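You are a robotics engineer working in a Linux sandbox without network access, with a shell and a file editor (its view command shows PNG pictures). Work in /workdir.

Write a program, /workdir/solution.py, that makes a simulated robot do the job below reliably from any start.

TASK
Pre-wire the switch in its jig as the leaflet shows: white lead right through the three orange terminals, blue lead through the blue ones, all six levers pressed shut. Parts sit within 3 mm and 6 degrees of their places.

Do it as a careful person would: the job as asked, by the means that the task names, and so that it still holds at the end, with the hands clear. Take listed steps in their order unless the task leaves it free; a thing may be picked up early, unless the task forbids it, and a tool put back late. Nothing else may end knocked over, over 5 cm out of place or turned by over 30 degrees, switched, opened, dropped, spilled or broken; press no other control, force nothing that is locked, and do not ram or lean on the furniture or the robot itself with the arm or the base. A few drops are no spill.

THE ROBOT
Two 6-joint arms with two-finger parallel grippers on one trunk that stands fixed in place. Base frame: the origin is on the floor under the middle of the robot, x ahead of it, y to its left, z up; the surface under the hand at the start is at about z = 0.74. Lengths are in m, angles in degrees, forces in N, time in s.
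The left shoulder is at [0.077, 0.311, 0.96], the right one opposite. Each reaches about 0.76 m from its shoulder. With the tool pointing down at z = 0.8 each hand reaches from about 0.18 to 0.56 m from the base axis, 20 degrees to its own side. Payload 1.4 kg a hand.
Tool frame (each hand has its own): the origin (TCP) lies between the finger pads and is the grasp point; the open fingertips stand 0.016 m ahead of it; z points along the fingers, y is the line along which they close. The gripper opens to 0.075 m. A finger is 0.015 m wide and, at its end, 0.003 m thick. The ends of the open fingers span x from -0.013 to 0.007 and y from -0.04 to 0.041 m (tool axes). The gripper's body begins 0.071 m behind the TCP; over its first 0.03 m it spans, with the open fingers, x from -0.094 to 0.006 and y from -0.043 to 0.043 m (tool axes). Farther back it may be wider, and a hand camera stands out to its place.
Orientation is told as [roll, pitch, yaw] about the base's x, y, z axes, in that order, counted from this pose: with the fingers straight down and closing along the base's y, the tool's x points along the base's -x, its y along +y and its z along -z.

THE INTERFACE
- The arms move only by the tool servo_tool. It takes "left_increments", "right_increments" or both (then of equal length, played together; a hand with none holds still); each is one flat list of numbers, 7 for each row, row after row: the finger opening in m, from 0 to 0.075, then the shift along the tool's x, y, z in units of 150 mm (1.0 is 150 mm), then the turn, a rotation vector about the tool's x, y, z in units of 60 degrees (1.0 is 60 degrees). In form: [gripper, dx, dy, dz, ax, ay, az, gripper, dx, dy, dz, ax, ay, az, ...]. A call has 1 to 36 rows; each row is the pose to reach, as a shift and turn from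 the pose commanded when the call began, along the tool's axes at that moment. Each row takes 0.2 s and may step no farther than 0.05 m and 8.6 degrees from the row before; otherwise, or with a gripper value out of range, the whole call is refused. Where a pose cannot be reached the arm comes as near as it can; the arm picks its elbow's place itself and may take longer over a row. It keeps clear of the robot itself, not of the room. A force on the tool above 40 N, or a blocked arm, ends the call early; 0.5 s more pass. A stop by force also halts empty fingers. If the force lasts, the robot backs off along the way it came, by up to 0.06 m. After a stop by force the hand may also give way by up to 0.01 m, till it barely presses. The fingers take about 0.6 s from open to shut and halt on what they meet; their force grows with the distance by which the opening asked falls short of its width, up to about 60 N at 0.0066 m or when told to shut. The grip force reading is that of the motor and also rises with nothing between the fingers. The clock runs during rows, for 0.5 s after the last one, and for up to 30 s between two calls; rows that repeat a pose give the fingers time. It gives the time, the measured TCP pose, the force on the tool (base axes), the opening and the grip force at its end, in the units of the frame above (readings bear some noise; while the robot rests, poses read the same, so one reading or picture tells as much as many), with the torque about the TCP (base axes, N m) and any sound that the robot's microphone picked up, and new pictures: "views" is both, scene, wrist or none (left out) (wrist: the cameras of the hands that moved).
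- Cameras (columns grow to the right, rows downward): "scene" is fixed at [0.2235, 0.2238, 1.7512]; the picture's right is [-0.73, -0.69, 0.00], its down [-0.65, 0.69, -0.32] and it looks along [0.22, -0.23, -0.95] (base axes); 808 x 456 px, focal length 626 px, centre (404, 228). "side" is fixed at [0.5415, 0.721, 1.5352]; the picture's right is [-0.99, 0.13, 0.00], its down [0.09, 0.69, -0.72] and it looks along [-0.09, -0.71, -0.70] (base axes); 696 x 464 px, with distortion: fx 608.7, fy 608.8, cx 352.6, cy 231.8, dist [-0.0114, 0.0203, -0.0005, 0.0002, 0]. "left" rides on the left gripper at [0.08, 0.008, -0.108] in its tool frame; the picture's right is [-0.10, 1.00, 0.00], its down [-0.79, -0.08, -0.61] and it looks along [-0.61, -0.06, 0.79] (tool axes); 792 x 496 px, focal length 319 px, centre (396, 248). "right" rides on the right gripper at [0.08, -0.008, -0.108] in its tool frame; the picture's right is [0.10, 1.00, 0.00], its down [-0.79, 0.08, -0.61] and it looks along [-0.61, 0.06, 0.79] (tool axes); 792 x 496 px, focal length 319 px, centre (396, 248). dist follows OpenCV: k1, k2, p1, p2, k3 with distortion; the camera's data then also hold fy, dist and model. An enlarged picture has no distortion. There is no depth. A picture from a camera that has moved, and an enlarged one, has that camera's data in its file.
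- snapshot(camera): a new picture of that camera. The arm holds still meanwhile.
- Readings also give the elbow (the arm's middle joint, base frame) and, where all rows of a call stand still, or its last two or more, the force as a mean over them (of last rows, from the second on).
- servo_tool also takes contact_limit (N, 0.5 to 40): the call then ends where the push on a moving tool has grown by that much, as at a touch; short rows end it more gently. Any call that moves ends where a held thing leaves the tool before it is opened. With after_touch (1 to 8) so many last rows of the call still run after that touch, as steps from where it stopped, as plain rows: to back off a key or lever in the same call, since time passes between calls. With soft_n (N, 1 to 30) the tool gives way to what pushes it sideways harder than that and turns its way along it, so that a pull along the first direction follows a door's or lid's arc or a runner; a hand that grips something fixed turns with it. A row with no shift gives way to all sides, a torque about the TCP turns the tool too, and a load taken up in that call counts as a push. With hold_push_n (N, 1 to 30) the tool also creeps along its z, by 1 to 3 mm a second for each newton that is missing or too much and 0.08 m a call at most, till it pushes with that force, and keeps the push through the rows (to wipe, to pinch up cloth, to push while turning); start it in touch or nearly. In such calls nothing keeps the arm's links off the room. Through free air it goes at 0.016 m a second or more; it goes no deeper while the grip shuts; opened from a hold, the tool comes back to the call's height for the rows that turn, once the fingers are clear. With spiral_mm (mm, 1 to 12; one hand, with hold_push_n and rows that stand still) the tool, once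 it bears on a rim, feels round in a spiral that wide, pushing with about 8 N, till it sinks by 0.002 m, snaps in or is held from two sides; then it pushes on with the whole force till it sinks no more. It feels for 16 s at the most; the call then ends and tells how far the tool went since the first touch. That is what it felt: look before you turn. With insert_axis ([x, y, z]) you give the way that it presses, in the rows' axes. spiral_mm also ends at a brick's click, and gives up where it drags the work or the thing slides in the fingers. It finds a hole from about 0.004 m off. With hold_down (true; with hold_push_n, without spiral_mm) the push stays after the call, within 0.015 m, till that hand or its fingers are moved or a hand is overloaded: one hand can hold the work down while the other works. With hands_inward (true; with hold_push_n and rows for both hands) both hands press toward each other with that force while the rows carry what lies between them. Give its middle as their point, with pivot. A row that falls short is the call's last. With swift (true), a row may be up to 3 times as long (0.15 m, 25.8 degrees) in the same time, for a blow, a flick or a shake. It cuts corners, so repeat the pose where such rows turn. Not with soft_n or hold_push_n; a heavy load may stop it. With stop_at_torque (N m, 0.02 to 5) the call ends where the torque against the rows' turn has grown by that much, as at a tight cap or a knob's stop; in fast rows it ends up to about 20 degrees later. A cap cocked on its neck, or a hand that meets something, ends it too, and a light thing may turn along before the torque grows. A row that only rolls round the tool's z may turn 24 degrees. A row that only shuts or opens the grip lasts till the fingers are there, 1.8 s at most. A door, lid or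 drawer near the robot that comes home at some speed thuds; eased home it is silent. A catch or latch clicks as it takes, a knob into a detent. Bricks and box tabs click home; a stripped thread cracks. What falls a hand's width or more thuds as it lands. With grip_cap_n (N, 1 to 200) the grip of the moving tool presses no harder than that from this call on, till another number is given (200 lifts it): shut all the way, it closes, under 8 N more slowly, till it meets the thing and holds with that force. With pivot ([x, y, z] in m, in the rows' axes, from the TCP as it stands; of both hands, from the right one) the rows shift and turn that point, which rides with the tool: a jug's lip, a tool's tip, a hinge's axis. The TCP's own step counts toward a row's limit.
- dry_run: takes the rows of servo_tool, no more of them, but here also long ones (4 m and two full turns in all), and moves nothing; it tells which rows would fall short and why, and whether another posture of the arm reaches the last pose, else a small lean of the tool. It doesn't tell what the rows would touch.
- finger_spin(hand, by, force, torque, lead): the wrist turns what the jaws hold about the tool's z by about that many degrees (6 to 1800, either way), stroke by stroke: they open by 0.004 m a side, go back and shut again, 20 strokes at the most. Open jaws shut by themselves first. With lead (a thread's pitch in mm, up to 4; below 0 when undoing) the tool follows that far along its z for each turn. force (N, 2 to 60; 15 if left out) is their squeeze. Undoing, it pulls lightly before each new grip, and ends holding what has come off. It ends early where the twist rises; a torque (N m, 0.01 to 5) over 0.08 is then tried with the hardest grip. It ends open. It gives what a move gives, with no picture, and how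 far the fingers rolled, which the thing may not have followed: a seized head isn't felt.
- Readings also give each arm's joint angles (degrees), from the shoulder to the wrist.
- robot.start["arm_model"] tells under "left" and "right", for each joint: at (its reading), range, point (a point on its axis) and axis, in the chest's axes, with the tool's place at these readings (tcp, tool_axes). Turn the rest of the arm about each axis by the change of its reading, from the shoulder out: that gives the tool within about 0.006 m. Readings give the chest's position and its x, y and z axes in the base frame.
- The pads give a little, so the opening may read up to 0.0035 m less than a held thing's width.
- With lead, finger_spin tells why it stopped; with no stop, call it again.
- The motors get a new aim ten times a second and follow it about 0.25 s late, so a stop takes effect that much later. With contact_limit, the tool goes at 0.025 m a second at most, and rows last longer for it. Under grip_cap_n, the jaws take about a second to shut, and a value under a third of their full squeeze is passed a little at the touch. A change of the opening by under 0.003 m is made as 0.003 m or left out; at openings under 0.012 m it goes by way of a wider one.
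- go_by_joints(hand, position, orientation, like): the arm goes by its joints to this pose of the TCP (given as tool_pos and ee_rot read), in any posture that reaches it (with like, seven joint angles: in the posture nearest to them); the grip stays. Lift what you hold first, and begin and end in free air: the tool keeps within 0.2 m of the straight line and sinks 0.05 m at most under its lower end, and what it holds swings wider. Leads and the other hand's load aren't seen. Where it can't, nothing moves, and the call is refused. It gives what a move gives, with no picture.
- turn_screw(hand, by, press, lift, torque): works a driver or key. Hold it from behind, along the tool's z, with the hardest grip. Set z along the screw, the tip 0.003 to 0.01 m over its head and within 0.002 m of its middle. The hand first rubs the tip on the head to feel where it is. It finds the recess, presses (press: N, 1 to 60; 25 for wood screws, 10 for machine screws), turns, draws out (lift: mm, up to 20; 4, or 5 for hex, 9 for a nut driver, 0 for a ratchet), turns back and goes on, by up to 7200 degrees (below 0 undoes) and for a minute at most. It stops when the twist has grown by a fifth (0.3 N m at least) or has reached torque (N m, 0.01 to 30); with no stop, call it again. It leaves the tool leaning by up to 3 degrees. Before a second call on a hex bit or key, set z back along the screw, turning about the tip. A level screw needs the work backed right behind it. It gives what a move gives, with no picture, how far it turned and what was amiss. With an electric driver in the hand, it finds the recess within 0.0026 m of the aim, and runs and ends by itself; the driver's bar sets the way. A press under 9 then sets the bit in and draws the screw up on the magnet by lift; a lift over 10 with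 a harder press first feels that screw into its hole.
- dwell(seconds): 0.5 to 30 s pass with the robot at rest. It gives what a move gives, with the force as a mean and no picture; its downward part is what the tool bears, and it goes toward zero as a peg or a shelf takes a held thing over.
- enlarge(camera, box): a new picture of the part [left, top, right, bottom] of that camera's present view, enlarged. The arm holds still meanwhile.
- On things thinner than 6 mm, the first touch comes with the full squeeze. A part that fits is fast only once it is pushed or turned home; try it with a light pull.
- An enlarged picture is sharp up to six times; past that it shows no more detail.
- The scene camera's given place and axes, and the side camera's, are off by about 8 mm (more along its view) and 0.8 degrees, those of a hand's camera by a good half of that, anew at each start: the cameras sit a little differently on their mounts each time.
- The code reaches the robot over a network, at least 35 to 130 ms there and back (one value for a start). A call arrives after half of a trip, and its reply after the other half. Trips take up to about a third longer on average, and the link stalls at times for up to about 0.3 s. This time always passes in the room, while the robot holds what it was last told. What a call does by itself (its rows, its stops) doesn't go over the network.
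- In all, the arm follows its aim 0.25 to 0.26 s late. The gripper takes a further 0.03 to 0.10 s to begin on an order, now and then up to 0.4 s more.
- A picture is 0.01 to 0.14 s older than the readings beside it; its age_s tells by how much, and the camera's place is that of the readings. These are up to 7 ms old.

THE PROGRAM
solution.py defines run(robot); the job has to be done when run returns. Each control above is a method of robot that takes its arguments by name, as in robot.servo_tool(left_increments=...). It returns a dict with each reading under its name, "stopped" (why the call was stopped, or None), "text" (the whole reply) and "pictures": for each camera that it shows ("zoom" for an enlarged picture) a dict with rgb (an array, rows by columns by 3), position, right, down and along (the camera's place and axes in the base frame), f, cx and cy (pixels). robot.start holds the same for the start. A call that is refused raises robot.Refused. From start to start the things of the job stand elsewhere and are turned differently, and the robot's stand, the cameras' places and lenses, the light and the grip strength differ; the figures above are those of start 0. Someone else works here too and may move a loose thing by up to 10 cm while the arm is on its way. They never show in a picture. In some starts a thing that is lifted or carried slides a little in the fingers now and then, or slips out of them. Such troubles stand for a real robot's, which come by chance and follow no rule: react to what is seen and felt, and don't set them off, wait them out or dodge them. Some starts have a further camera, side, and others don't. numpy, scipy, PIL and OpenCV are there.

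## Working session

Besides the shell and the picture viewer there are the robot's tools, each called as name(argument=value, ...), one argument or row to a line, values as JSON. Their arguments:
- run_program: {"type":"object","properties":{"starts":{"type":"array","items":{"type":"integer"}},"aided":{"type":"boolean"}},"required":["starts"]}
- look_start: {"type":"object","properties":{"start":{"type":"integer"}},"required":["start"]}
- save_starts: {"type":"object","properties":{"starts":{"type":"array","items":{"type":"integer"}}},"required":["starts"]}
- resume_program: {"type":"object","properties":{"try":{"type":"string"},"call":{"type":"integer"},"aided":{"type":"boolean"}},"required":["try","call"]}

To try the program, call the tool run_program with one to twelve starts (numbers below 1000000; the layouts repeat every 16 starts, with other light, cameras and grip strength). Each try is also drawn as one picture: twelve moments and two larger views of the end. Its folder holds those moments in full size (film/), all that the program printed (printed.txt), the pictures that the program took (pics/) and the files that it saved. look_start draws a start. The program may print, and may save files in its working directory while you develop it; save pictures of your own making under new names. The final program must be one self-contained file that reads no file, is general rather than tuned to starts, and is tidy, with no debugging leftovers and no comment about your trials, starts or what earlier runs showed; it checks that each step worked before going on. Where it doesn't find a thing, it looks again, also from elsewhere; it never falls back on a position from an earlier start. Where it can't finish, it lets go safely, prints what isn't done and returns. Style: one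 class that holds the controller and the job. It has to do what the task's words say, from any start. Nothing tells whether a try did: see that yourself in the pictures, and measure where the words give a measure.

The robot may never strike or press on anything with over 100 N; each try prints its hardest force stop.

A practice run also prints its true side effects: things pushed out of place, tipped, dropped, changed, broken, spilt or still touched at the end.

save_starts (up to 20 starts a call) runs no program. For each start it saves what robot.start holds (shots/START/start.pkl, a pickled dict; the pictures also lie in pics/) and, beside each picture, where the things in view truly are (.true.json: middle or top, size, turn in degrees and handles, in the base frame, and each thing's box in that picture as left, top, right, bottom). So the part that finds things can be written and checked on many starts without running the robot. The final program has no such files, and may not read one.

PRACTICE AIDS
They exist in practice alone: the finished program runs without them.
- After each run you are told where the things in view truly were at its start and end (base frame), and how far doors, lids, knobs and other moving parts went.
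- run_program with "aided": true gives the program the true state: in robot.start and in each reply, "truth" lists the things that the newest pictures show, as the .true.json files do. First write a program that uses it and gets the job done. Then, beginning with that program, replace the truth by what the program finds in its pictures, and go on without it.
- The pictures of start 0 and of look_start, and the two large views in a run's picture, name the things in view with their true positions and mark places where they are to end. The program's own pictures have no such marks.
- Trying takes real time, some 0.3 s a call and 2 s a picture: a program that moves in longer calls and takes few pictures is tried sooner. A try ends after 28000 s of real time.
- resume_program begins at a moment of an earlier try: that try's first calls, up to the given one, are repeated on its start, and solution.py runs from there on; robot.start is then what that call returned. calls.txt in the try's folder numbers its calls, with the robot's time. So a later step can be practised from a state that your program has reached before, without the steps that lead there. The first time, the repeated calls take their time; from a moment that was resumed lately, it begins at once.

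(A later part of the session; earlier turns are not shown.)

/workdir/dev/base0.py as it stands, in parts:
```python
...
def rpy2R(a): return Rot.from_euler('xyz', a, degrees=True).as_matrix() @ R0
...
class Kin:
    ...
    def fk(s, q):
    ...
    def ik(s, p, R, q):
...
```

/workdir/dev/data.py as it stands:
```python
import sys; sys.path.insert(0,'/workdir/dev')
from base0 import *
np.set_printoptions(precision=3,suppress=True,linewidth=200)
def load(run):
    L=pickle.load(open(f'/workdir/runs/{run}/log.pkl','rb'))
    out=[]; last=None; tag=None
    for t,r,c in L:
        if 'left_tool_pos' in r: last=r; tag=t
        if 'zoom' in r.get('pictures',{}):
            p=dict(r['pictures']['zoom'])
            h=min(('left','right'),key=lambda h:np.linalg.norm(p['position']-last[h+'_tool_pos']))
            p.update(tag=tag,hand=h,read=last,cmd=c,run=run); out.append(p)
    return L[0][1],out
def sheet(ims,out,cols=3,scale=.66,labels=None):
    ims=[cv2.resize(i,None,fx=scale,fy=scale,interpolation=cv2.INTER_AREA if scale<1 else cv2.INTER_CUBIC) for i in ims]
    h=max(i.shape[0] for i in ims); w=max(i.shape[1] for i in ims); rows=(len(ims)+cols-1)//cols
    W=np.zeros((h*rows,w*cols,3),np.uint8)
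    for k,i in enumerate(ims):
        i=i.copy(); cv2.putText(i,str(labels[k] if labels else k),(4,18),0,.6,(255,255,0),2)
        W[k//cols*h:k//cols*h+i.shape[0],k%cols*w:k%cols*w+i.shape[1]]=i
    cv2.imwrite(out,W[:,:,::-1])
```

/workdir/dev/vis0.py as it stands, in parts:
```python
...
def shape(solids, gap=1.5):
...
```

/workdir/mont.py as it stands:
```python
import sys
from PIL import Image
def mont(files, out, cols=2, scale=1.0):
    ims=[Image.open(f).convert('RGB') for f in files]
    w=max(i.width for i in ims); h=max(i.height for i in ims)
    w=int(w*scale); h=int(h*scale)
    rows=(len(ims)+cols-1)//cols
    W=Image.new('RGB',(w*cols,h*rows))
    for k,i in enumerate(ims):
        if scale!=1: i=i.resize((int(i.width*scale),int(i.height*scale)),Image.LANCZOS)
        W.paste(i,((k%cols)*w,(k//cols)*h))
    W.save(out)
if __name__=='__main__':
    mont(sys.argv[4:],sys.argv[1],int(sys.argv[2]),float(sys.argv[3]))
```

View /tmp/s.png

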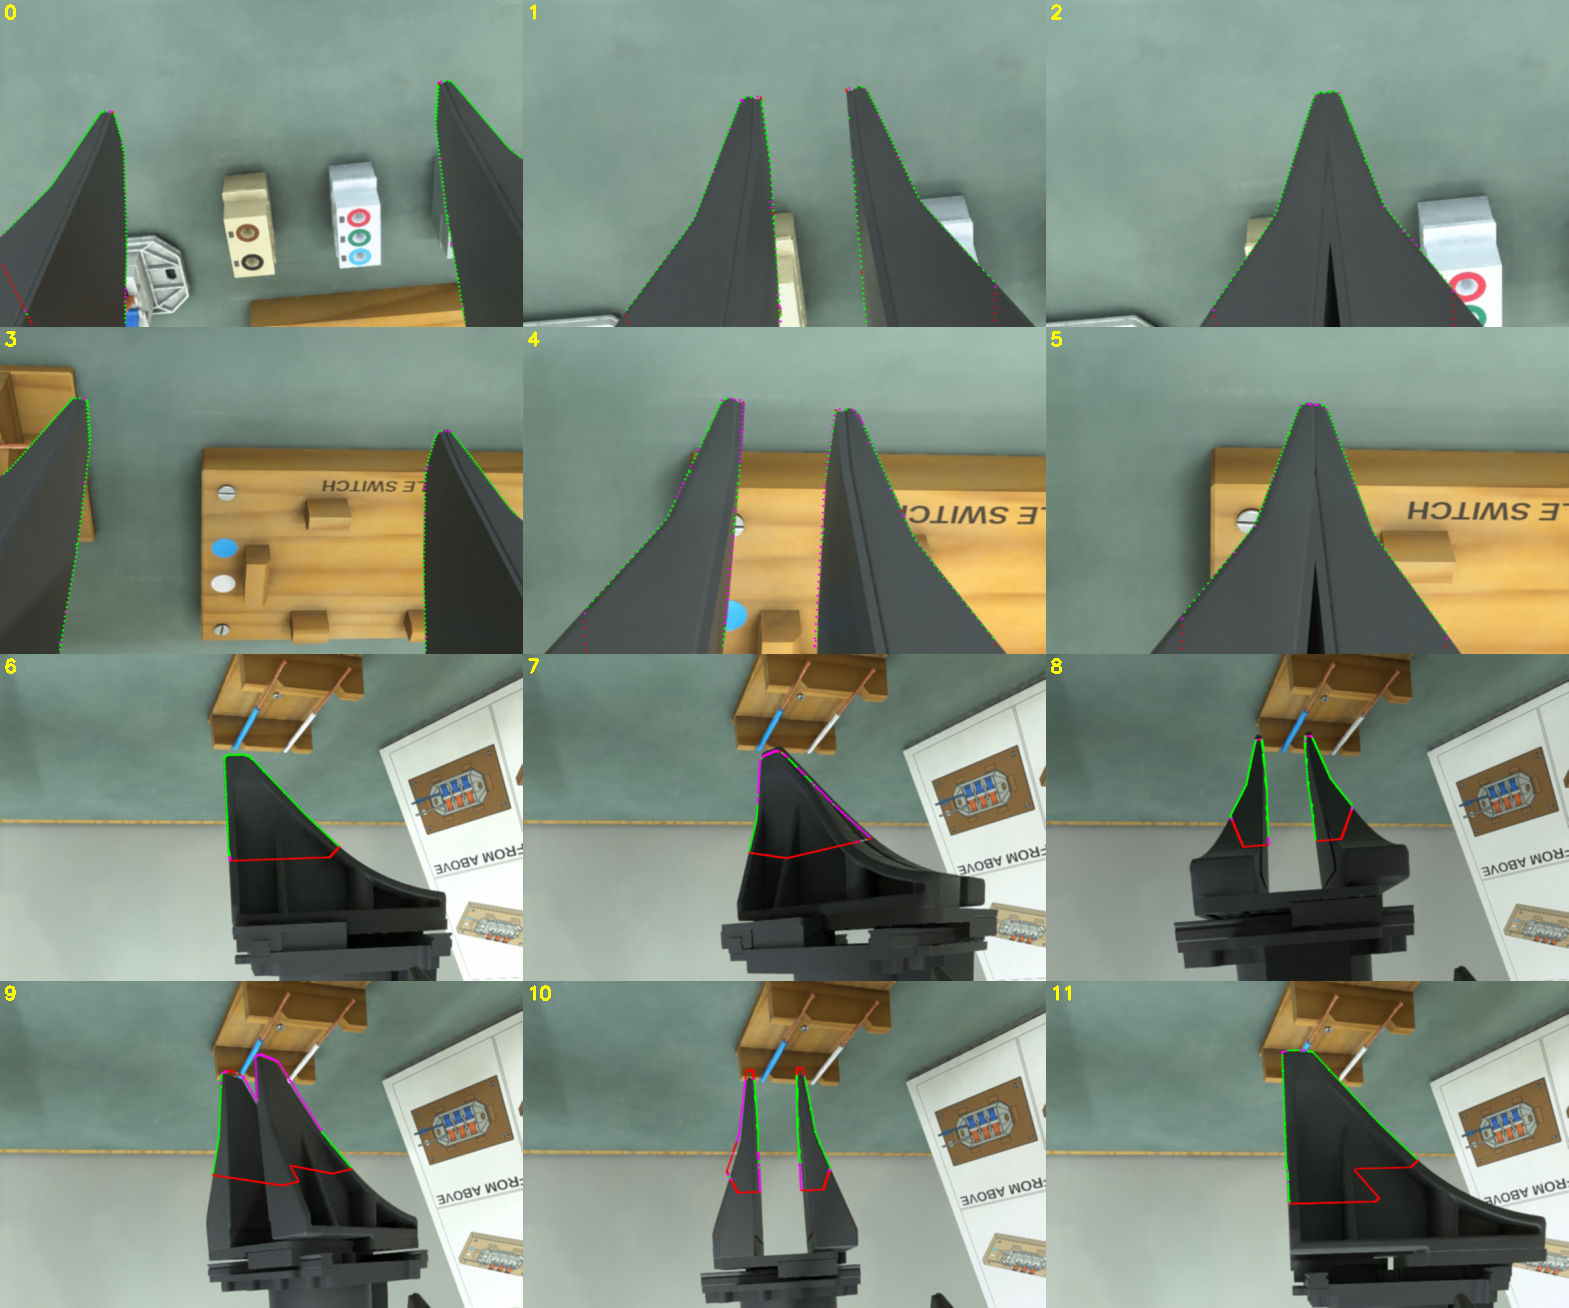

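```bash
cd /workdir; cat > dev/stiff.py <<'E'
from data import *
for run in ('004_start12','005_start2','003_start12'):
    L=pickle.load(open(f'runs/{run}/log.pkl','rb'))
    st=L[0][1] if 'arm_model' in L[0][1] else pickle.load(open('shots/12/start.pkl','rb'))
    for h in ('left','right'):
        K=Kin(st['arm_model'][h],np.array(st['chest position'])); A=[];B=[]
        for t,r,c in L[1:]:
            if h+'_joint angles' not in r or t=='joints': continue
            q=K.ik(np.array(r[h+'_tool_pos']),rpy2R(r[h+'_ee_rot']),np.radians(np.array(r[h+'_joint angles'])[K.idx]))
            qc=K.ik(c[h][0],c[h][1],q); J=K.fk(q)[2]
            if np.abs(qc-q).max()>.06: continue
            A.append(qc-q); B.append(J.T@np.r_[r[h+'_contact_force'],r[h+'_wrist_torque']])
        A=np.array(A);B=np.array(B)
        if len(A)<10: continue
        print(run,h,len(A))
        for j in range(6):
            k=np.polyfit(A[:,j],B[:,j],1); print('  ',j,k.round(2),'res',np.std(B[:,j]-np.polyval(k,A[:,j])).round(3),'lag range',np.degrees(np.percentile(A[:,j],[3,97])).round(2))
print(L[5][1]['text']); print({k:v for k,v in L[5][1].items() if k not in('text','pictures')})
E
python3 dev/stiff.py
```

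```text
004_start12 left 125
   0 [-16.29   0.02] res 0.136 lag range [-0.24  0.06]
   1 [-16.64  -0.19] res 0.115 lag range [-1.12 -0.65]
   2 [-15.69  -0.05] res 0.172 lag range [-0.69  0.07]
   3 [10.88 -0.14] res 0.117 lag range [0.21 0.37]
   4 [30.36  0.14] res 0.093 lag range [-0.4  -0.25]
   5 [-4.53 -0.  ] res 0.032 lag range [-0.49 -0.24]
004_start12 right 125
   0 [-10.09  -0.  ] res 0.215 lag range [-0.59  0.51]
   1 [5.41 0.04] res 0.239 lag range [-1.76  1.28]
   2 [-31.88  -0.01] res 0.244 lag range [-1.36  1.14]
   3 [25.37  0.06] res 0.237 lag range [-1.21  0.95]
   4 [ 1.45 -0.01] res 0.094 lag range [-0.93  0.87]
   5 [-1.31  0.01] res 0.068 lag range [-0.98  0.94]
005_start2 left 63
   0 [0.56 0.03] res 0.177 lag range [-0.44  1.63]
   1 [10.81  0.14] res 0.187 lag range [-2.17  1.22]
   2 [-18.03  -0.01] res 0.35 lag range [-1.17  2.19]
   3 [ 5.17 -0.09] res 0.306 lag range [-1.71  0.93]
   4 [ 0.48 -0.01] res 0.09 lag range [-0.73  1.66]
   5 [-0.88  0.01] res 0.04 lag range [-1.35  0.76]
005_start2 right 64
   0 [-6.58 -0.04] res 0.17 lag range [-0.5  0.5]
   1 [8.62 0.11] res 0.231 lag range [-1.51  1.4 ]
   2 [-33.3   -0.04] res 0.32 lag range [-1.51  0.93]
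   3 [15.37 -0.  ] res 0.383 lag range [-0.89  1.01]
   4 [-0.04  0.01] res 0.09 lag range [-0.82  0.81]
   5 [-2.32 -0.  ] res 0.062 lag range [-0.89  1.  ]
003_start12 left 11
   0 [-46.82  -0.12] res 0.094 lag range [-0.22  0.09]
   1 [4.6  0.22] res 0.128 lag range [-1.2   0.63]
   2 [-38.22  -0.34] res 0.174 lag range [-1.4  -0.45]
   3 [49.63 -0.39] res 0.095 lag range [0.27 0.92]
   4 [12.59  0.07] res 0.054 lag range [-0.43  0.15]
   5 [-4.76 -0.02] res 0.027 lag range [-0.47  0.57]
taken
{'stopped': None, 'taken': '', 'truth': [{'name': 'lever-terminal switch', 'centre': [0.46, 0.137, 0.754], 'size': [0.1, 0.058, 0.028], 'yaw': 90.0, 'tilt': 0, 'foot_top_z': [0.74, 0.767]}, {'name': 'white bridge lead', 'centre': [0.452, -0.24, 0.765], 'size': [0.116, 0.004, 0.004], 'yaw': -90.0, 'tilt': 0, 'foot_top_z': [0.763, 0.766]}, {'name': 'blue bridge lead', 'centre': [0.408, -0.24, 0.765], 'size': [0.116, 0.004, 0.004], 'yaw': -90.0, 'tilt': 0, 'foot_top_z': [0.763, 0.766]}, {'name': 'third orange terminal lever', 'centre': [0.45, 0.117, 0.776], 'moves': 'turns', 'axis': [0.01, 1.0, 0.0], 'pivot': [0.454, 0.117, 0.769], 'now': 60.0, 'shut_open': [0.0, 60.0]}, {'name': 'third blue terminal lever', 'centre': [0.469, 0.117, 0.776], 'moves': 'turns', 'axis': [-0.01, -1.0, 0.0], 'pivot': [0.464, 0.117, 0.769], 'now': 60.0, 'shut_open': [0.0, 60.0]}, {'name': 'second orange terminal lever', 'centre': [0.45, 0.137, 0.776], 'moves': 'turns', 'axis': [0.01, 1.0, 0.0], 'pivot': [0.455, 0.137, 0.769], 'now': 60.0, 'shut_open': [0.0, 60.0]}, {'name': 'second blue terminal lever', 'centre': [0.469, 0.137, 0.776], 'moves': 'turns', 'axis': [-0.01, -1.0, 0.0], 'pivot': [0.465, 0.137, 0.769], 'now': 60.0, 'shut_open': [0.0, 60.0]}, {'name': 'grey bell push module', 'centre': [0.42, 0.34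, 0.757], 'size': [0.022, 0.051, 0.034], 'yaw': -90.0, 'tilt': 0, 'foot_top_z': [0.74, 0.774]}, {'name': 'first orange terminal lever', 'centre': [0.45, 0.156, 0.776], 'moves': 'turns', 'axis': [0.01, 1.0, 0.0], 'pivot': [0.455, 0.156, 0.769], 'now': 60.0, 'shut_open': [0.0, 60.0]}, {'name': 'first blue terminal lever', 'centre': [0.469, 0.156, 0.776], 'moves': 'turns', 'axis': [-0.01, -1.0, 0.0], 'pivot': [0.465, 0.156, 0.769], 'now': 60.0, 'shut_open': [0.0, 60.0]}, {'name': 'white socket module', 'centre': [0.42, 0.285, 0.757], 'size': [0.022, 0.051, 0.034], 'yaw': -90.0, 'tilt': 0, 'foot_top_z': [0.74, 0.774]}, {'name': 'red pigtail', 'centre': [0.511, 0.334, 0.788], 'size': [0.004, 0.004, 0.076], 'yaw': -90.0, 'tilt': 2, 'foot_top_z': [0.75, 0.826]}, {'name': 'brown pigtail', 'centre': [0.512, 0.302, 0.788], 'size': [0.004, 0.004, 0.076], 'yaw': -90.0, 'tilt': 2, 'foot_top_z': [0.75, 0.826]}, {'name': 'cream switch module', 'centre': [0.42, 0.23, 0.757], 'size': [0.022, 0.051, 0.034], 'yaw': -90.0, 'tilt': 0, 'foot_top_z': [0.74, 0.774]}, {'name': 'triple switch leaflet', 'centre': [0.727, -0.166, 0.873], 'size': [0.42, 0.193, 0.265], 'yaw': -110.0, 'tilt': 0, 'foot_top_z': [0.74, 1.005]}, {'name': 'white pigtail', 'centre': [0.512, 0.268, 0.788], 'size': [0.004, 0.004, 0.076], 'yaw': -90.0, 'tilt': 2, 'foot_top_z': [0.75, 0.826]}]}
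```

```bash
cd /workdir; python3 - <<'E'
import sys; sys.path.insert(0,'dev')
from data import *
import json
for s in range(16):
    st=pickle.load(open(f'shots/{s}/start.pkl','rb')); p=st['pictures']['scene']
    tr={t['name']:t for t in json.load(open(f'shots/{s}/pics/000_scene.true.json'))['things']}
    L=[(t['centre'][:2],t['yaw']) for n,t in tr.items() if 'leaflet' in n]
    print(s,np.round(p['position'],2),p['rgb'].shape[:2],round(p['f']),st['pictures']['left']['rgb'].shape[:2],round(st['pictures']['left']['f']),st['chest position'],np.round(st['chest axes'][0],3),np.round(st['left_tool_pos'],2),np.round(st['right_tool_pos'],2),L)
E
python3 mont.py /tmp/s.png 4 0.5 $(for i in 0 1 2 3 4 5 6 7 8 9 10 11 12 13 14 15; do echo shots/$i/pics/000_scene.png; done)
```

```text
0 [0.22 0.22 1.75] (456, 808) 626 (496, 792) 319 [-0.0, 0.0, 0.9602] [1. 0. 0.] [0.27 0.46 0.99] [ 0.31 -0.13  0.97] []
1 [0.16 0.22 1.73] (456, 808) 626 (496, 792) 319 [0.0002, -0.0, 0.9601] [1. 0. 0.] [0.29 0.41 0.96] [ 0.32 -0.27  1.  ] []
2 [0.23 0.28 1.7 ] (456, 808) 626 (496, 792) 319 [0.0003, -0.0002, 0.9599] [1. 0. 0.] [0.3  0.38 0.96] [ 0.27 -0.28  0.96] []
3 [ 0.28 -0.1   1.75] (456, 808) 484 (496, 792) 319 [0.0, -0.0001, 0.9602] [1. 0. 0.] [0.27 0.05 1.  ] [ 0.32 -0.22  0.96] []
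4 [0.14 0.21 1.71] (456, 808) 470 (496, 792) 319 [0.0, -0.0002, 0.9599] [1. 0. 0.] [0.27 0.46 0.99] [ 0.3  -0.14  0.96] []
5 [ 0.6  -0.14  1.68] (456, 808) 581 (496, 792) 319 [-0.0001, 0.0, 0.96] [1. 0. 0.] [0.27 0.05 0.97] [ 0.3  -0.15  0.96] [([0.65, -0.135], -90.0)]
6 [0.19 0.15 1.74] (456, 808) 465 (496, 792) 319 [0.0001, -0.0, 0.9599] [1. 0. 0.] [0.28 0.44 0.96] [ 0.28 -0.18  1.02] []
7 [ 0.48 -0.07  1.79] (456, 808) 473 (496, 792) 319 [-0.0002, 0.0001, 0.96] [1. 0. 0.] [0.29 0.41 1.  ] [ 0.34 -0.25  0.99] [([0.734, -0.179], -98.0)]
8 [0.36 0.21 1.7 ] (456, 808) 586 (496, 792) 319 [0.0001, -0.0001, 0.9599] [1. 0. 0.] [0.34 0.21 0.99] [ 0.26 -0.08  0.99] []
9 [0.27 0.22 1.72] (456, 808) 554 (496, 792) 319 [0.0, 0.0001, 0.96] [1. 0. 0.] [0.25 0.48 1.01] [ 0.26 -0.07  1.01] []
10 [0.09 0.27 1.73] (456, 808) 626 (496, 792) 319 [-0.0, -0.0001, 0.96] [1. 0. 0.] [0.28 0.44 0.96] [ 0.3  -0.14  0.96] [([0.676, -0.122], -87.0)]
11 [0.64 0.14 1.7 ] (456, 808) 485 (496, 792) 319 [0.0, 0.0001, 0.9601] [1. 0. 0.] [0.32 0.09 0.96] [ 0.3  -0.15  0.96] []
12 [0.47 0.15 1.75] (456, 808) 626 (496, 792) 319 [0.0, -0.0, 0.96] [1. 0. 0.] [0.29 0.41 0.96] [ 0.29 -0.26  0.96] []
13 [ 0.17 -0.26  1.82] (456, 808) 585 (496, 792) 319 [0.0001, -0.0001, 0.9601] [1. 0. 0.] [0.29 0.41 0.97] [ 0.22 -0.51  0.96] []
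14 [0.61 0.21 1.78] (456, 808) 626 (496, 792) 319 [-0.0, 0.0, 0.9601] [1. 0. 0.] [0.28 0.44 0.96] [ 0.3  -0.14  0.96] []
15 [ 0.32 -0.07  1.74] (456, 808) 512 (496, 792) 319 [-0.0001, -0.0, 0.9601] [1. 0. 0.] [0.28 0.44 0.98] [ 0.3  -0.15  0.96] []
```

View /tmp/s.png

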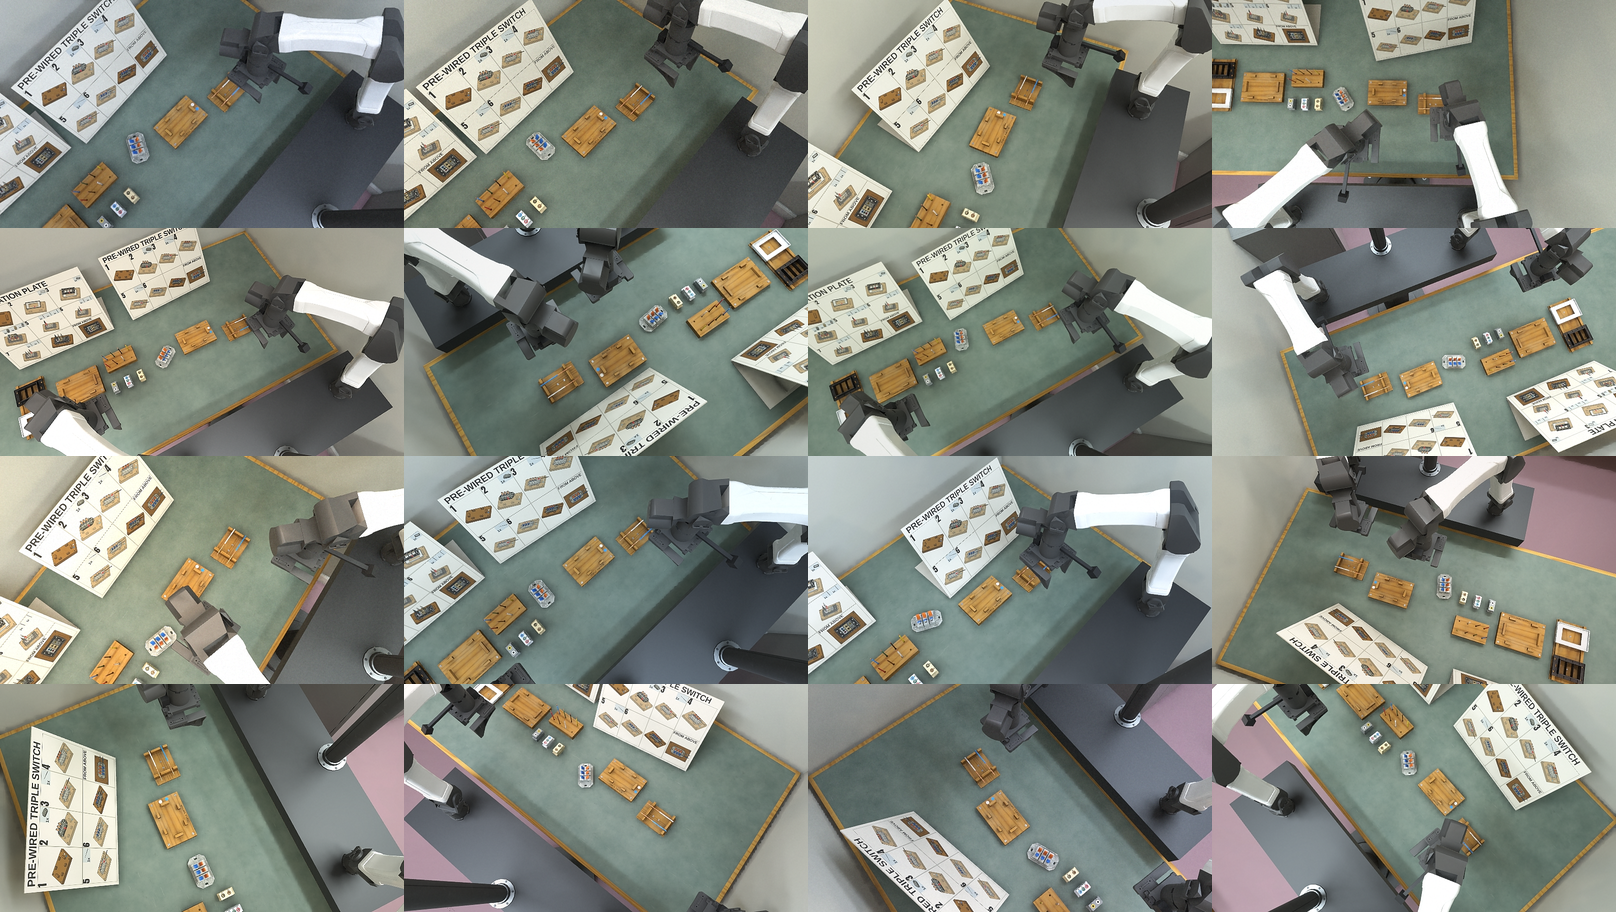

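```bash
mkdir -p /workdir/src; cd /workdir/src; cat > a_geometry.py <<'E'
"""Pre-wires the triple switch: seats it in its jig, threads both leads and shuts the six levers.

Things are found by laying solid models over the pictures. One Kalman filter keeps their poses together with
the errors of the joint readings and of the cameras' mounts. Models are in mm, all else in m and radians.
A model's x points to the dotted end (a lead's: to its tail), its y to the orange side.
"""
from functools import lru_cache
from itertools import product
from types import SimpleNamespace as Record

import cv2
import numpy as np
from numpy.linalg import inv, norm, solve
from scipy.ndimage import uniform_filter1d
from scipy.spatial import ConvexHull

MM, DEG = 0.001, np.pi / 180
BENCH_Z = 0.74
HANDS = ('left', 'right')
OTHER = {'left': 'right', 'right': 'left'}
JOINTS = [0, 1, 3, 4, 5, 6]             # the readings list one fixed joint more
WIDE = 0.075                            # full opening of the fingers
TIP = np.array([2, 0, 16]) * MM         # middle of the fingertips in the tool's frame

BENCH, WOOD, PALE, ORANGE, BLUE, COPPER, DARK = range(7)
# For each paint, mean and spread of log(r/g), log(b/g) and log(g), taken against the bench's colour.
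PAINTS = np.array([[0, 0, -.1, .06, .07, .45], [.5, -.75, -.1, .1, .3, .5], [.14, .04, .35, .06, .08, .3],
                   [.95, -1, -.4, .25, .45, .5], [-.9, .65, -.2, .45, .3, .5], [.6, -.3, 0, .2, .25, .4],
                   [.16, .12, -.95, .08, .12, .35]])


# ---------------------------------------------------------------- poses and kinematics

def pose(shift=(0, 0, 0), turn=(0, 0, 0)):
    T = np.eye(4)
    T[:3, :3], T[:3, 3] = cv2.Rodrigues(np.array(turn, float))[0], shift
    return T


def yawed(angle):
    return pose(turn=(0, 0, angle))


def pitched(angle):
    return pose(turn=(0, angle, 0))


def framed(axes, origin):
    """The pose with these three axes, which need not be quite square."""
    return pose(origin, cv2.Rodrigues(np.array(axes, float).T.copy())[0].ravel())


def twist(T):
    return np.r_[T[:3, 3], cv2.Rodrigues(T[:3, :3].copy())[0].ravel()]


def carry(T, points):
    return np.asarray(points, float) @ T[:3, :3].T + T[:3, 3]


def adjoint(T):
    R = T[:3, :3]
    return np.block([[R, np.cross(T[:3, 3], R.T).T], [np.zeros((3, 3)), R]])


def heading(T):
    return np.arctan2(T[1, 0], T[0, 0])


def apart(A, B):
    """Distance and angle between two poses."""
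    d = twist(inv(A) @ B)
    return norm(d[:3]), norm(d[3:])


def raised(T, height):
    return pose((0, 0, height)) @ T


DOWN = pitched(np.pi)                   # the tool's axes when it points down at yaw 0


def forward(arm, q):
    """The tool's pose at the joint angles q, with a point on and the direction of each joint's axis."""
    T, points, axes = np.eye(4), [], []
    for point, axis, angle in zip(arm.points, arm.axes, q - arm.zero):
        points.append(carry(T, point))
        axes.append(T[:3, :3] @ axis)
        step = pose(turn=axis * angle)
        step[:3, 3] = point - step[:3, :3] @ point
        T = T @ step
    return T @ arm.tool, np.array(points), np.array(axes)


def jacobian(points, axes, at):
    return np.c_[np.cross(axes, at - points), axes].T


def inverse(arm, goal, q):
    """The joint angles near q that bring the tool to goal, or None."""
    for _ in range(30):
        T, points, axes = forward(arm, q)
        miss = np.r_[goal[:3, 3] - T[:3, 3], twist(goal @ inv(T))[3:]]
        if np.abs(miss).max() < 2e-5:
            return (q + np.pi) % (2 * np.pi) - np.pi
        J = jacobian(points, axes, T[:3, 3])
        step = solve(J.T @ J + 1e-5 * np.eye(6), J.T @ miss)
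        q = q + step / max(1, np.abs(step).max() / 0.5)
    return None


# ---------------------------------------------------------------- solid models

def box(xs, ys, zs):
    return np.array(list(product(xs, ys, zs)), float)


def peg(x, y, radius, zs, sides=16):
    angles = np.arange(sides) * 2 * np.pi / sides
    return np.array([(x + radius * np.cos(a), y + radius * np.sin(a), z) for a in angles for z in zs])


def model(solids, gap=1.5):
    """Faces of the (corners, paint) convex solids, and points along their edges."""
    planes, edge = [], []
    for corners, paint in solids:
        faces = ConvexHull(corners).equations
        faces = faces[np.unique(faces.round(4), axis=0, return_index=True)[1]]
        planes.append(faces * [1, 1, 1, MM])
        on = np.abs(corners @ faces[:, :3].T + faces[:, 3]) < 1e-3
        for i, j in zip(*np.nonzero(np.triu(on.astype(int) @ on.T >= 2, 1))):
            span, normals = corners[j] - corners[i], faces[on[i] & on[j]][:2, :3]
            count, along = int(np.ceil(norm(span) / gap)), span / norm(span)
            edge += [((corners[i] + span * (k + .5) / count) * MM, along, normals, paint) for k in range(count)]
    points, tangents, normals, edge_paints = map(np.array, zip(*edge))
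    return Record(planes=planes, corners=[corners * MM for corners, _ in solids], paints=[p for _, p in solids],
                  points=points, tangents=tangents, normals=normals, edge_paints=edge_paints)


LEVER_OPEN, LEVER_LENGTH, PIVOT_Y, PIVOT_Z = 60, 17.1, 5, 29.1
BLOCKS = (-19.5, 0, 19.5)
SIDES = {'white': 1, 'blue': -1}
LEVERS = [(side, x) for side in (1, -1) for x in BLOCKS]


def lever_solid(side, x, degrees):
    blade = box((-5.3, 5.3), (-2, LEVER_LENGTH), (-1.2, 1.4))
    return carry(pose((x, PIVOT_Y, PIVOT_Z), (degrees * DEG, 0, 0)), blade) * [1, side, 1], ORANGE if side > 0 else BLUE


@lru_cache(None)
def switch_model(angles):
    plate = np.vstack([box((-50, 50), (-16, 16), (8.8, 9)), box((-38, 38), (-29, 29), (8.8, 9))])
    blocks = [(box((x - 8, x + 8), (-20.9, 20.9), (9, 27.5)), PALE) for x in BLOCKS]
    return model([(plate, PALE)] + blocks + [lever_solid(*lever, a) for lever, a in zip(LEVERS, angles)])


@lru_cache(None)
def hand_model(opening):
    """The fingers at this opening (mm) and the gripper's body; only the fingers' ends are true to shape."""
    cuts = [box(xs, ys, [z]) for z, xs, ys in (
        (16, (5.2, -1.9), (0, 1.5)), (15, (7, -4.6), (0, 2.7)), (-2, (7, -19.9), (0, 5.7)),
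        (-12, (7, -28.8), (.8, 7.5)), (-28, (7, -43.2), (1.5, 14)), (-71, (7, -94), (3, 22)))]
    pieces = [np.vstack(cuts[a:b]) + [0, opening / 2, 0] for a, b in ((0, 3), (2, 4), (3, 5), (4, 6))]
    body = [box((-94, 7), (-56, 56), (-71, -100)), box((-90, 2), (-45, 45), (-100, -250))]
    hand = model([(V, DARK) for V in [V * [1, side, 1] for V in pieces for side in (1, -1)] + body], 1)
    keep = hand.points[:, 2] > -20 * MM
    for field in ('points', 'tangents', 'normals', 'edge_paints'):
        setattr(hand, field, getattr(hand, field)[keep])
    return hand


def jig_model():
    solids = [(box((-80, 80), (-51.8, 51.8), (0, 18)), WOOD)]
    solids += [(peg(70.3, 11 * side, 5.65, (18, 18.2)), paint) for side, paint in ((1, PALE), (-1, BLUE))]
    solids += [(box((52 * end, 61.4 * end), (-13, 13), (18, 30.6)), WOOD) for end in (1, -1)]
    for end, side in product((1, -1), (1, -1)):
        solids += [(peg(70.3 * end, 42.3 * side, 3.15, (18, 20.1)), PALE),
                   (box((20 * end, 37.3 * end), (31 * side, 39.1 * side), (18, 30.6)), WOOD)]
    return model(solids)


def rack_model():
    solids = [(box((-62, 62), (-42, 42), (0, 6)), WOOD)] + [(peg(x, 0, 3.15, (6, 8)), PALE) for x in (-12, 12)]
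    walls = [((-22, 22), (-16, 16)), ((22, 42), (28, 42)), ((-42, -22), (-42, -28))]
    for xs, (foot, top) in product(((-40, -32), (46, 54)), walls):
        solids.append((np.vstack([box(xs, foot, (6, 23)), box(xs, top, [29])]), WOOD))
    return model(solids)


def lead_model(paint):
    return model([(peg(0, 0, 1.8, (-4, 58), 12)[:, [2, 0, 1]], paint),
                  (peg(0, 0, .8, (-58, -4), 8)[:, [2, 0, 1]], COPPER)], 1)


# Balls (x, y, z, radius) in the tool's frame that enclose the hand above its fingertips, and its camera.
HAND_BALLS = np.array([[-20, 0, -25, 22], [-45, 0, -50, 25], [-72, 28, -85, 28], [-72, -28, -85, 28],
                       [-15, 28, -85, 28], [-15, -28, -85, 28], [-44, 0, -140, 50], [-44, 0, -210, 60],
                       [40, 0, -120, 20], [88, 0, -118, 28]]) * MM

E
cat > b_vision.py <<'E'

# ---------------------------------------------------------------- pictures

def make_view(picture, T, bench=None):
    """A picture taken from pose T, with the bench's colour as that camera sees it."""
    rgb = cv2.GaussianBlur(picture['rgb'].astype(np.float32), (0, 0), .8)
    if bench is None:
        some = rgb[::3, ::3].reshape(-1, 3) + 4
        red, blue = np.log(some[:, 0] / some[:, 1]), np.log(some[:, 2] / some[:, 1])
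        green = (red + blue < -.14) & (red < -.02) & (red > -.45) & (np.abs(blue + .115) < .235) & (some[:, 1] > 50)
        bench = np.median(some[green], 0) if green.sum() > 200 else np.array([112., 130, 118])
    return Record(T=T, f=picture['f'], centre=np.array([picture['cx'], picture['cy']]) - .5, rgb=rgb, bench=bench)


def project(view, points):
    local = carry(inv(view.T), points)
    return local[..., :2] / np.maximum(local[..., 2:], 0.01) * view.f + view.centre


def paint_odds(view, rgb):
    """For each colour in rgb, the probability of each paint."""
    logs = np.log((rgb + 4) / view.bench)
    traits = np.stack([logs[..., 0] - logs[..., 1], logs[..., 2] - logs[..., 1], logs[..., 1]], -1)
    miss = (traits[..., None, :] - PAINTS[:, :3]) / PAINTS[:, 3:]
    odds = (1 + (miss ** 2).sum(-1) / 6) ** -4.5 / PAINTS[:, 3:].prod(1)
    return odds / odds.sum(-1, keepdims=True)


def sample(view, pixels):
    return cv2.remap(view.rgb, pixels.astype(np.float32), None, cv2.INTER_LINEAR, borderMode=cv2.BORDER_REPLICATE)


def cast(things, eye, points):
    """Where (1 is at the point) and on what paint the rays from eye through the points first meet a thing."""
    nearest, paints = np.full(len(points), np.inf), np.full(len(points), BENCH)
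    for shape, T in things:
        origin, rays = carry(inv(T), eye), (points - eye) @ T[:3, :3]
        for faces, paint in zip(shape.planes, shape.paints):
            rate = faces[:, :3] @ rays.T
            at = -(faces[:, :3] @ origin + faces[:, 3])[:, None] / np.where(rate == 0, 1e-12, rate)
            enter, leave = np.where(rate < 0, at, -np.inf).max(0), np.where(rate >= 0, at, np.inf).min(0)
            hit = (enter < leave) & (enter > 0) & (enter < nearest)
            nearest[hit], paints[hit] = enter[hit], paint
    return nearest, paints


def outline(view, shape, T, others):
    """The edge points of the shape that this view should show between two paints."""
    eye, points = view.T[:3, 3], carry(T, shape.points)
    rays, pixels, normals = points - eye, project(view, points), shape.normals @ T[:3, :3].T
    rim = np.einsum('nkj,nj->nk', normals, rays).prod(1) < 0
    index = np.nonzero(rim & (pixels > 3).all(1) & (pixels < np.array(view.rgb.shape[1::-1]) - 4).all(1))[0]
    points, rays = points[index], rays[index]
    out = np.cross(rays, shape.tangents[index] @ T[:3, :3].T)
    out *= (np.sign((out * normals[index].sum(1)).sum(1)) / norm(out, axis=1))[:, None]
    things, depth = [(shape, T), *others], norm(rays, axis=1)
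    at_inner, inner = cast(things, eye, points - out * 0.01 * MM)
    at_outer, outer = cast(things, eye, points + out * 0.3 * MM)
    keep = (inner == shape.edge_paints[index]) & (inner != outer)
    keep &= (at_inner > 1 - 1.5 * MM / depth) & (at_outer > 1 - 3 * MM / depth)
    across = out[keep] @ view.T[:3, :2]
    return Record(points=shape.points[index[keep]], pixels=pixels[index[keep]], inner=inner[keep], outer=outer[keep],
                  across=across / norm(across, axis=1, keepdims=True))


def match(view, edge, reach):
    """How far across the outline (pixels) the picture shows each of its edges, and how surely (0 to 1)."""
    steps, rows = np.arange(-reach - 4, reach + 5), np.arange(len(edge.pixels))
    grid = edge.pixels[:, None] + steps[:, None] * edge.across[:, None]
    rgb = sum(sample(view, grid + k * edge.across[:, None, ::-1] * [1.2, -1.2]) for k in (-1, 0, 1)) / 3
    odds = uniform_filter1d(paint_odds(view, rgb), 3, axis=1)
    inner, outer = odds[rows, :, edge.inner], odds[rows, :, edge.outer]
    outer = outer + (1 - inner - outer) * np.where(edge.outer == BENCH, .4, .1)[:, None]
    likely = np.sqrt((inner[:, 1:-7] + .003) * (outer[:, 7:-1] + .003))
    slope = norm(rgb[:, 2:] - rgb[:, :-2], axis=2)
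    best = (likely * np.sqrt(slope[:, 3:-3]) * np.exp(-.5 * (steps[4:-4] / reach) ** 2)).argmax(1)
    peak = best + 2 + np.argmax([slope[rows, best + k] for k in (2, 3, 4)], 0)
    before, top, after = (slope[rows, peak + k] for k in (-1, 0, 1))
    nudge = np.clip((before - after) / (2 * np.minimum(before - 2 * top + after, -1e-3)), -.7, .7)
    return steps[peak + 1] + nudge, np.clip(likely[rows, best] * 2 - .3, 0, 1) * np.clip(top / 20, 0, 1)


def fit(view, shape, T, others, spread, start=None):
    """Lays the shape over the picture. T is the expected pose and spread its covariance; start is a better guess."""
    expected, hold = T, inv(spread)
    scale = view.f / norm(T[:3, 3] - view.T[:3, 3])
    doubt = np.sqrt(np.diag(spread)[:3].max()) + 0.04 * np.sqrt(np.diag(spread)[4:].max())
    reach = np.clip(2.5 * doubt, 2 * MM, 8 * MM) * scale
    if start is not None:
        T, reach = start, 4 * MM * scale
    for reach in [int(r) for r in reach / 2. ** np.arange(5) if r > 4] + [3, 3]:
        edge = outline(view, shape, T, others)
        if len(edge.pixels) < 12:
            return Record(T=expected, share=0, count=0)
        offset, sure = match(view, edge, reach)
        seen = edge.pixels + offset[:, None] * edge.across
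        for width in np.maximum(reach / np.array([1, 2, 3, 4]), 1):
            M = inv(view.T) @ T
            local = carry(M, edge.points)
            miss = ((seen - project(view, carry(T, edge.points))) * edge.across).sum(1)
            pull = np.c_[edge.across, -(edge.across * local[:, :2]).sum(1) / local[:, 2]] * view.f / local[:, 2:]
            J = np.c_[pull @ M[:3, :3], np.cross(edge.points, pull @ M[:3, :3])]
            weight = sure / (1 + (miss / width) ** 2) ** 2 / (2 * width) ** 2
            info = J.T @ (J * weight[:, None])
            step = solve(info + hold, J.T @ (weight * miss) - hold @ twist(inv(expected) @ T))
            T = T @ pose(step[:3], step[3:])
    good = (sure > .3) & (np.abs(miss) < max(1.5, 0.35 * MM * scale))
    return Record(T=T, info=info, share=good.mean(), count=good.sum())


def overhead(view, middle, cells, cell):
    """The picture spread on a level grid round middle: the grid's points and the odds of each paint there."""
    x, y = np.meshgrid(*(np.arange(-n, n + 1) * cell for n in cells))
    grid = np.dstack([x, y, 0 * x]) + middle
    pixels = project(view, grid)
    inside = ((pixels > 0) & (pixels < view.rgb.shape[1::-1])).all(-1, keepdims=True)
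    return grid, np.where(inside, paint_odds(view, sample(view, pixels)), 1 / len(PAINTS)).astype(np.float32)


def search(view, shape, T, reach, turns, cell=2 * MM, count=3):
    """The poses, slid by up to reach and turned about the vertical from T, where the shape's paints fit best."""
    eye, origin = view.T[:3, 3], T[:3, 3]
    level = np.mean([carry(T, V)[:, 2].max() for V in shape.corners])
    half = int(norm(np.vstack(shape.corners), axis=1).max() / cell * 1.25) + 6
    cells = np.ceil(np.broadcast_to(reach, 2) / cell).astype(int)
    odds = cv2.GaussianBlur(overhead(view, np.r_[origin[:2], level], cells + half, cell)[1], (0, 0), .7)
    poses, scores = [pose(origin) @ yawed(a) @ pose(-origin) @ T for a in turns], []
    for Q in poses:
        drawn = np.zeros((2 * half + 1,) * 2, np.uint8)
        for V, paint in sorted(zip([carry(Q, V) for V in shape.corners], shape.paints), key=lambda s: s[0][:, 2].max()):
            flat = eye[:2] + (V[:, :2] - eye[:2]) * (level - eye[2]) / (V[:, 2:] - eye[2])
            hull = cv2.convexHull((((flat - origin[:2]) / cell + half) * 16).astype(np.int32))
            cv2.fillConvexPoly(drawn, hull, paint, cv2.LINE_8, 4)
        ring = (cv2.dilate(drawn, np.ones((9, 9))) > 0) & (cv2.dilate(drawn, np.ones((3, 3))) == 0)
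        layers = [(odds[..., p].copy(), drawn == p) for p in np.unique(drawn)[1:]] + [(1 - odds[..., shape.paints[0]], ring)]
        means = [cv2.matchTemplate(layer, (mask / mask.sum()).astype(np.float32), cv2.TM_CCORR) for layer, mask in layers]
        scores.append(np.mean(np.log(np.clip(means + means[-1:] * 2, 0, 1) + .02), 0))
    best, turn, found = np.max(scores, 0), np.argmax(scores, 0), []
    for _ in range(count):
        row, column = np.unravel_index(best.argmax(), best.shape)
        found.append(pose(np.r_[(np.array([column, row]) - cells) * cell, 0]) @ poses[turn[row, column]])
        cv2.circle(best, (int(column), int(row)), int(0.02 / cell), -9, -1)
    return found

E
cd ..; python3 - <<'E'
import sys,pickle,time; sys.path.insert(0,'dev')
exec(open('src/a_geometry.py').read()+open('src/b_vision.py').read())
np.set_printoptions(precision=3,suppress=True,linewidth=200)
C=pickle.load(open('/tmp/coarse.pkl','rb'))
st=pickle.load(open('shots/0/start.pkl','rb'))
def mk(h):
    m=st['arm_model'][h]; ch=np.array(st['chest position']); ax=np.array(m['axis'])[JOINTS]
    return Record(points=np.array(m['point'])[JOINTS]+ch,axes=ax/norm(ax,axis=1,keepdims=True),zero=np.array(m['at'])[JOINTS]*DEG,tool=framed(m['tool_axes'],ch+m['tcp']),range=np.array(m['range'])[JOINTS]*DEG)
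A={h:mk(h) for h in HANDS}
def ik(h,T):
    a=A[h]; d=T[:3,3]-a.points[0]; az=np.arctan2(d[1],d[0]); q=np.array([az,.6,1.4,1,np.pi/2,(az-heading(T@inv(DOWN))+np.pi)%(2*np.pi)-np.pi])
    q=inverse(a,T,q)
    return None if q is None else np.degrees(q).round().astype(int)
t=time.time()
for jx,jy in ((.48,.11),(.48,-.10),(.53,.05),(.53,-.05),(.53,-.10),(.53,.11)):
    J=pose((jx,jy,.758))@yawed(-90*DEG)
    print(jx,jy)
    for name,h,flip,p,tilts in (('place R','right',180,(0,0,13),(0,15,-15)),('place L','left',0,(0,0,13),(0,15,-15)),('lead','right',180,(64,11,17.5),(0,15,-15)),('lever R','right',90,(-19.5,22,30),(0,-15,-30)),('lever L','left',90,(19.5,22,30),(0,-15,-30))):
        print('  ',name,[ik(h,J@pose(np.array(p)*MM)@yawed(flip*DEG)@pitched(k*DEG)@DOWN@pose(-TIP)) for k in tilts])
print(time.time()-t)
E
```

```text
0.48 0.11
   place R [None, None, None]
   place L [array([ 29,  57,  64,  59,  90, -61]), array([ 34,  70,  43,  75, 102, -55]), array([ 24,  49,  78,  47,  76, -65])]
   lead [None, None, None]
   lever R [None, None, None]
   lever L [None, array([26, 52, 69, 45, 96, 25]), array([ 28,  40,  93,  19, 104,  25])]
0.48 -0.1
   place R [array([ 30,  58,  62,  60,  90, -60]), array([ 35,  73,  38,  78, 102, -54]), array([ 25,  50,  76,  47,  76, -64])]
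   place L [None, None, None]
   lead [array([ 23,  53,  71,  56,  90, -67]), array([ 28,  62,  57,  67, 103, -61]), array([ 17,  47,  80,  48,  76, -72])]
   lever R [None, array([27, 53, 67, 47, 97, 26]), array([ 29,  41,  92,  20, 104,  26])]
   lever L [None, None, None]
0.53 0.05
   place R [None, None, None]
   place L [None, None, array([ 28,  71,  35,  66,  77, -61])]
   lead [None, None, None]
   lever R [None, None, None]
   lever L [None, None, array([ 31,  57,  63,  34, 105,  28])]
0.53 -0.05
   place R [None, None, array([ 28,  71,  35,  66,  77, -61])]
   place L [None, None, None]
   lead [None, None, array([ 21,  64,  48,  62,  76, -68])]
   lever R [None, None, array([ 31,  57,  63,  34, 105,  28])]
   lever L [None, None, None]
0.53 -0.1
   place R [array([ 28,  79,  22,  80,  90, -62]), None, array([ 23,  63,  52,  59,  76, -67])]
   place L [None, None, None]
   lead [array([ 21,  67,  43,  70,  90, -69]), None, array([ 15,  60,  57,  59,  76, -74])]
   lever R [None, array([24, 69, 36, 61, 96, 23]), array([ 26,  51,  75,  27, 103,  23])]
   lever L [None, None, None]
0.53 0.11
   place R [None, None, None]
   place L [array([ 27,  74,  31,  75,  90, -63]), None, array([ 22,  62,  54,  58,  76, -68])]
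   lead [None, None, None]
   lever R [None, None, None]
   lever L [None, array([23, 67, 41, 59, 96, 22]), array([ 25,  50,  77,  26, 102,  22])]
0.2789881229400635
```

```bash
cd /workdir; python3 - <<'E'
s=open('src/a_geometry.py').read()
s=s.replace('''# ---------------------------------------------------------------- solid models
''','''def posture(arm, goal):
    """The joint angles for goal, if the arm gets there well within its limits; else None."""
    wrist = carry(goal, (-0.044, 0, -0.24)) - arm.points[0]
    if norm(wrist) > 0.56:
        return None
    swing = np.arctan2(wrist[1], wrist[0]) - np.arctan2(*(arm.points[3] - arm.points[0])[1::-1])
    q = np.array([arm.zero[0] + swing * arm.axes[0, 2], .6, 1.4, 1, np.pi / 2, 0])
    T, _, axes = forward(arm, q)
    q[5] = np.arctan2(np.cross(T[:3, 1], goal[:3, 1]) @ axes[5], T[:3, 1] @ goal[:3, 1])
    q = inverse(arm, goal, q)
    return q if q is not None and (q > arm.limits[:, 0]).all() and (q < arm.limits[:, 1]).all() else None


# ---------------------------------------------------------------- solid models
''')
open('src/a_geometry.py','w').write(s)
E
python3 - <<'E'
import sys,pickle,time; sys.path.insert(0,'dev')
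exec(open('src/a_geometry.py').read()+open('src/b_vision.py').read())
np.set_printoptions(precision=3,suppress=True,linewidth=200)
st=pickle.load(open('shots/0/start.pkl','rb'))
def mk(h):
    m=st['arm_model'][h]; ch=np.array(st['chest position']); ax=np.array(m['axis'])[JOINTS]
    return Record(points=np.array(m['point'])[JOINTS]+ch,axes=ax/norm(ax,axis=1,keepdims=True),zero=np.array(m['at'])[JOINTS]*DEG,tool=framed(m['tool_axes'],ch+m['tcp']),limits=np.array(m['range'])[JOINTS]*DEG)
A={h:mk(h) for h in HANDS}
print(A['left'].limits/DEG,A['left'].axes,A['left'].points)
def ik(h,T):
    q=posture(A[h],T)
    return '-' if q is None else ' '.join(str(int(a)) for a in np.degrees(q).round())
t=time.time()
for jx,jy in ((.48,.11),(.48,-.10),(.53,.05),(.53,0),(.53,-.05)):
    J=pose((jx,jy,.758))@yawed(-90*DEG)
    print(jx,jy)
    for name,h,flip,p,tilts in (('side R','right',180,(0,0,13),(0,-15,-30)),('side L','left',0,(0,0,13),(0,-15,-30)),('end R','right',90,(0,0,13),(0,-15,-30)),('end L','left',90,(0,0,13),(0,-15,-30)),('lever R','right',90,(-19.5,22,30),(-15,-25,-35)),('lever L','left',90,(19.5,22,30),(-15,-25,-35))):
        print('  ',name,[ik(h,J@pose(np.array(p)*MM)@yawed(flip*DEG)@pitched(k*DEG)@DOWN@pose(-TIP)) for k in tilts])
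    print('   lead',[ik('right',J@pose(np.array((64,11,17.5))*MM,(k*DEG,0,0))@yawed(np.pi)@DOWN@pose(-TIP)) for k in (0,10,20,30)])
print(time.time()-t)
E
```

```text
[[-148.  173.]
 [ -88.  118.]
 [   2.  175.]
 [ -88.   88.]
 [   2.  178.]
 [-118.  118.]] [[ 0.     0.    -1.   ]
 [-0.528  0.849  0.   ]
 [-0.528  0.849  0.   ]
 [-0.528  0.849  0.   ]
 [ 0.849  0.528 -0.   ]
 [ 0.003 -0.005  1.   ]] [[0.06  0.3   0.919]
 [0.077 0.31  0.96 ]
 [0.1   0.325 1.223]
 [0.314 0.458 1.233]
 [0.347 0.479 1.159]
 [0.314 0.458 1.124]]
0.48 0.11
   side R ['-', '-', '40 74 31 53 68 -45']
   side L ['29 57 64 59 90 -61', '24 49 78 47 76 -65', '18 45 87 37 62 -69']
   end R ['-', '-', '48 73 34 52 112 44']
   end L ['22 63 52 65 90 22', '24 47 82 37 96 24', '27 37 104 12 103 24']
   lever R ['-', '-', '-']
   lever L ['26 52 69 45 96 25', '27 44 86 28 101 25', '29 38 100 11 106 25']
   lead ['-', '-', '47 71 39 56 104 -45', '49 62 60 37 112 -45']
0.48 -0.1
   side R ['30 58 62 60 90 -60', '25 50 76 47 76 -64', '20 46 86 37 62 -68']
   side L ['-', '-', '40 71 39 50 67 -46']
   end R ['23 65 49 66 90 23', '26 48 80 38 96 25', '28 38 102 13 104 25']
   end L ['-', '-', '47 69 42 47 112 43']
   lever R ['27 53 67 47 97 26', '28 45 84 29 102 26', '30 39 98 12 107 26']
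   lever L ['-', '-', '-']
   lead ['23 53 71 56 90 -67', '25 45 88 39 94 -66', '26 39 101 22 99 -65', '28 35 113 5 104 -65']
0.53 0.05
   side R ['-', '-', '-']
   side L ['-', '28 71 35 66 77 -61', '23 61 58 49 63 -64']
   end R ['-', '-', '40 69 43 44 109 36']
   end L ['-', '28 67 44 55 97 27', '31 51 77 25 105 27']
   lever R ['-', '-', '41 76 26 50 112 35']
   lever L ['-', '31 62 51 45 102 28', '32 53 72 24 108 27']
   lead ['-', '-', '38 68 45 51 102 -53', '40 60 66 31 109 -54']
0.53 0
   side R ['-', '-', '28 67 46 52 64 -59']
   side L ['-', '-', '28 67 45 52 64 -59']
   end R ['-', '-', '36 58 64 33 107 32']
   end L ['-', '-', '36 58 64 33 107 32']
   lever R ['-', '-', '37 61 57 33 110 32']
   lever L ['-', '-', '37 61 57 33 110 32']
   lead ['-', '32 70 38 63 95 -58', '34 58 64 41 101 -58', '36 52 80 22 107 -58']
0.53 -0.05
   side R ['-', '28 71 35 66 77 -61', '23 61 58 49 63 -64']
   side L ['-', '-', '-']
   end R ['-', '28 67 44 56 97 27', '31 51 77 25 105 27']
   end L ['-', '-', '40 69 43 44 109 36']
   lever R ['-', '31 62 51 45 102 28', '32 53 72 24 108 27']
   lever L ['-', '-', '41 76 26 50 112 35']
   lead ['-', '27 61 57 53 95 -63', '29 52 77 34 100 -62', '31 47 91 16 105 -63']
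0.10319852828979492
```

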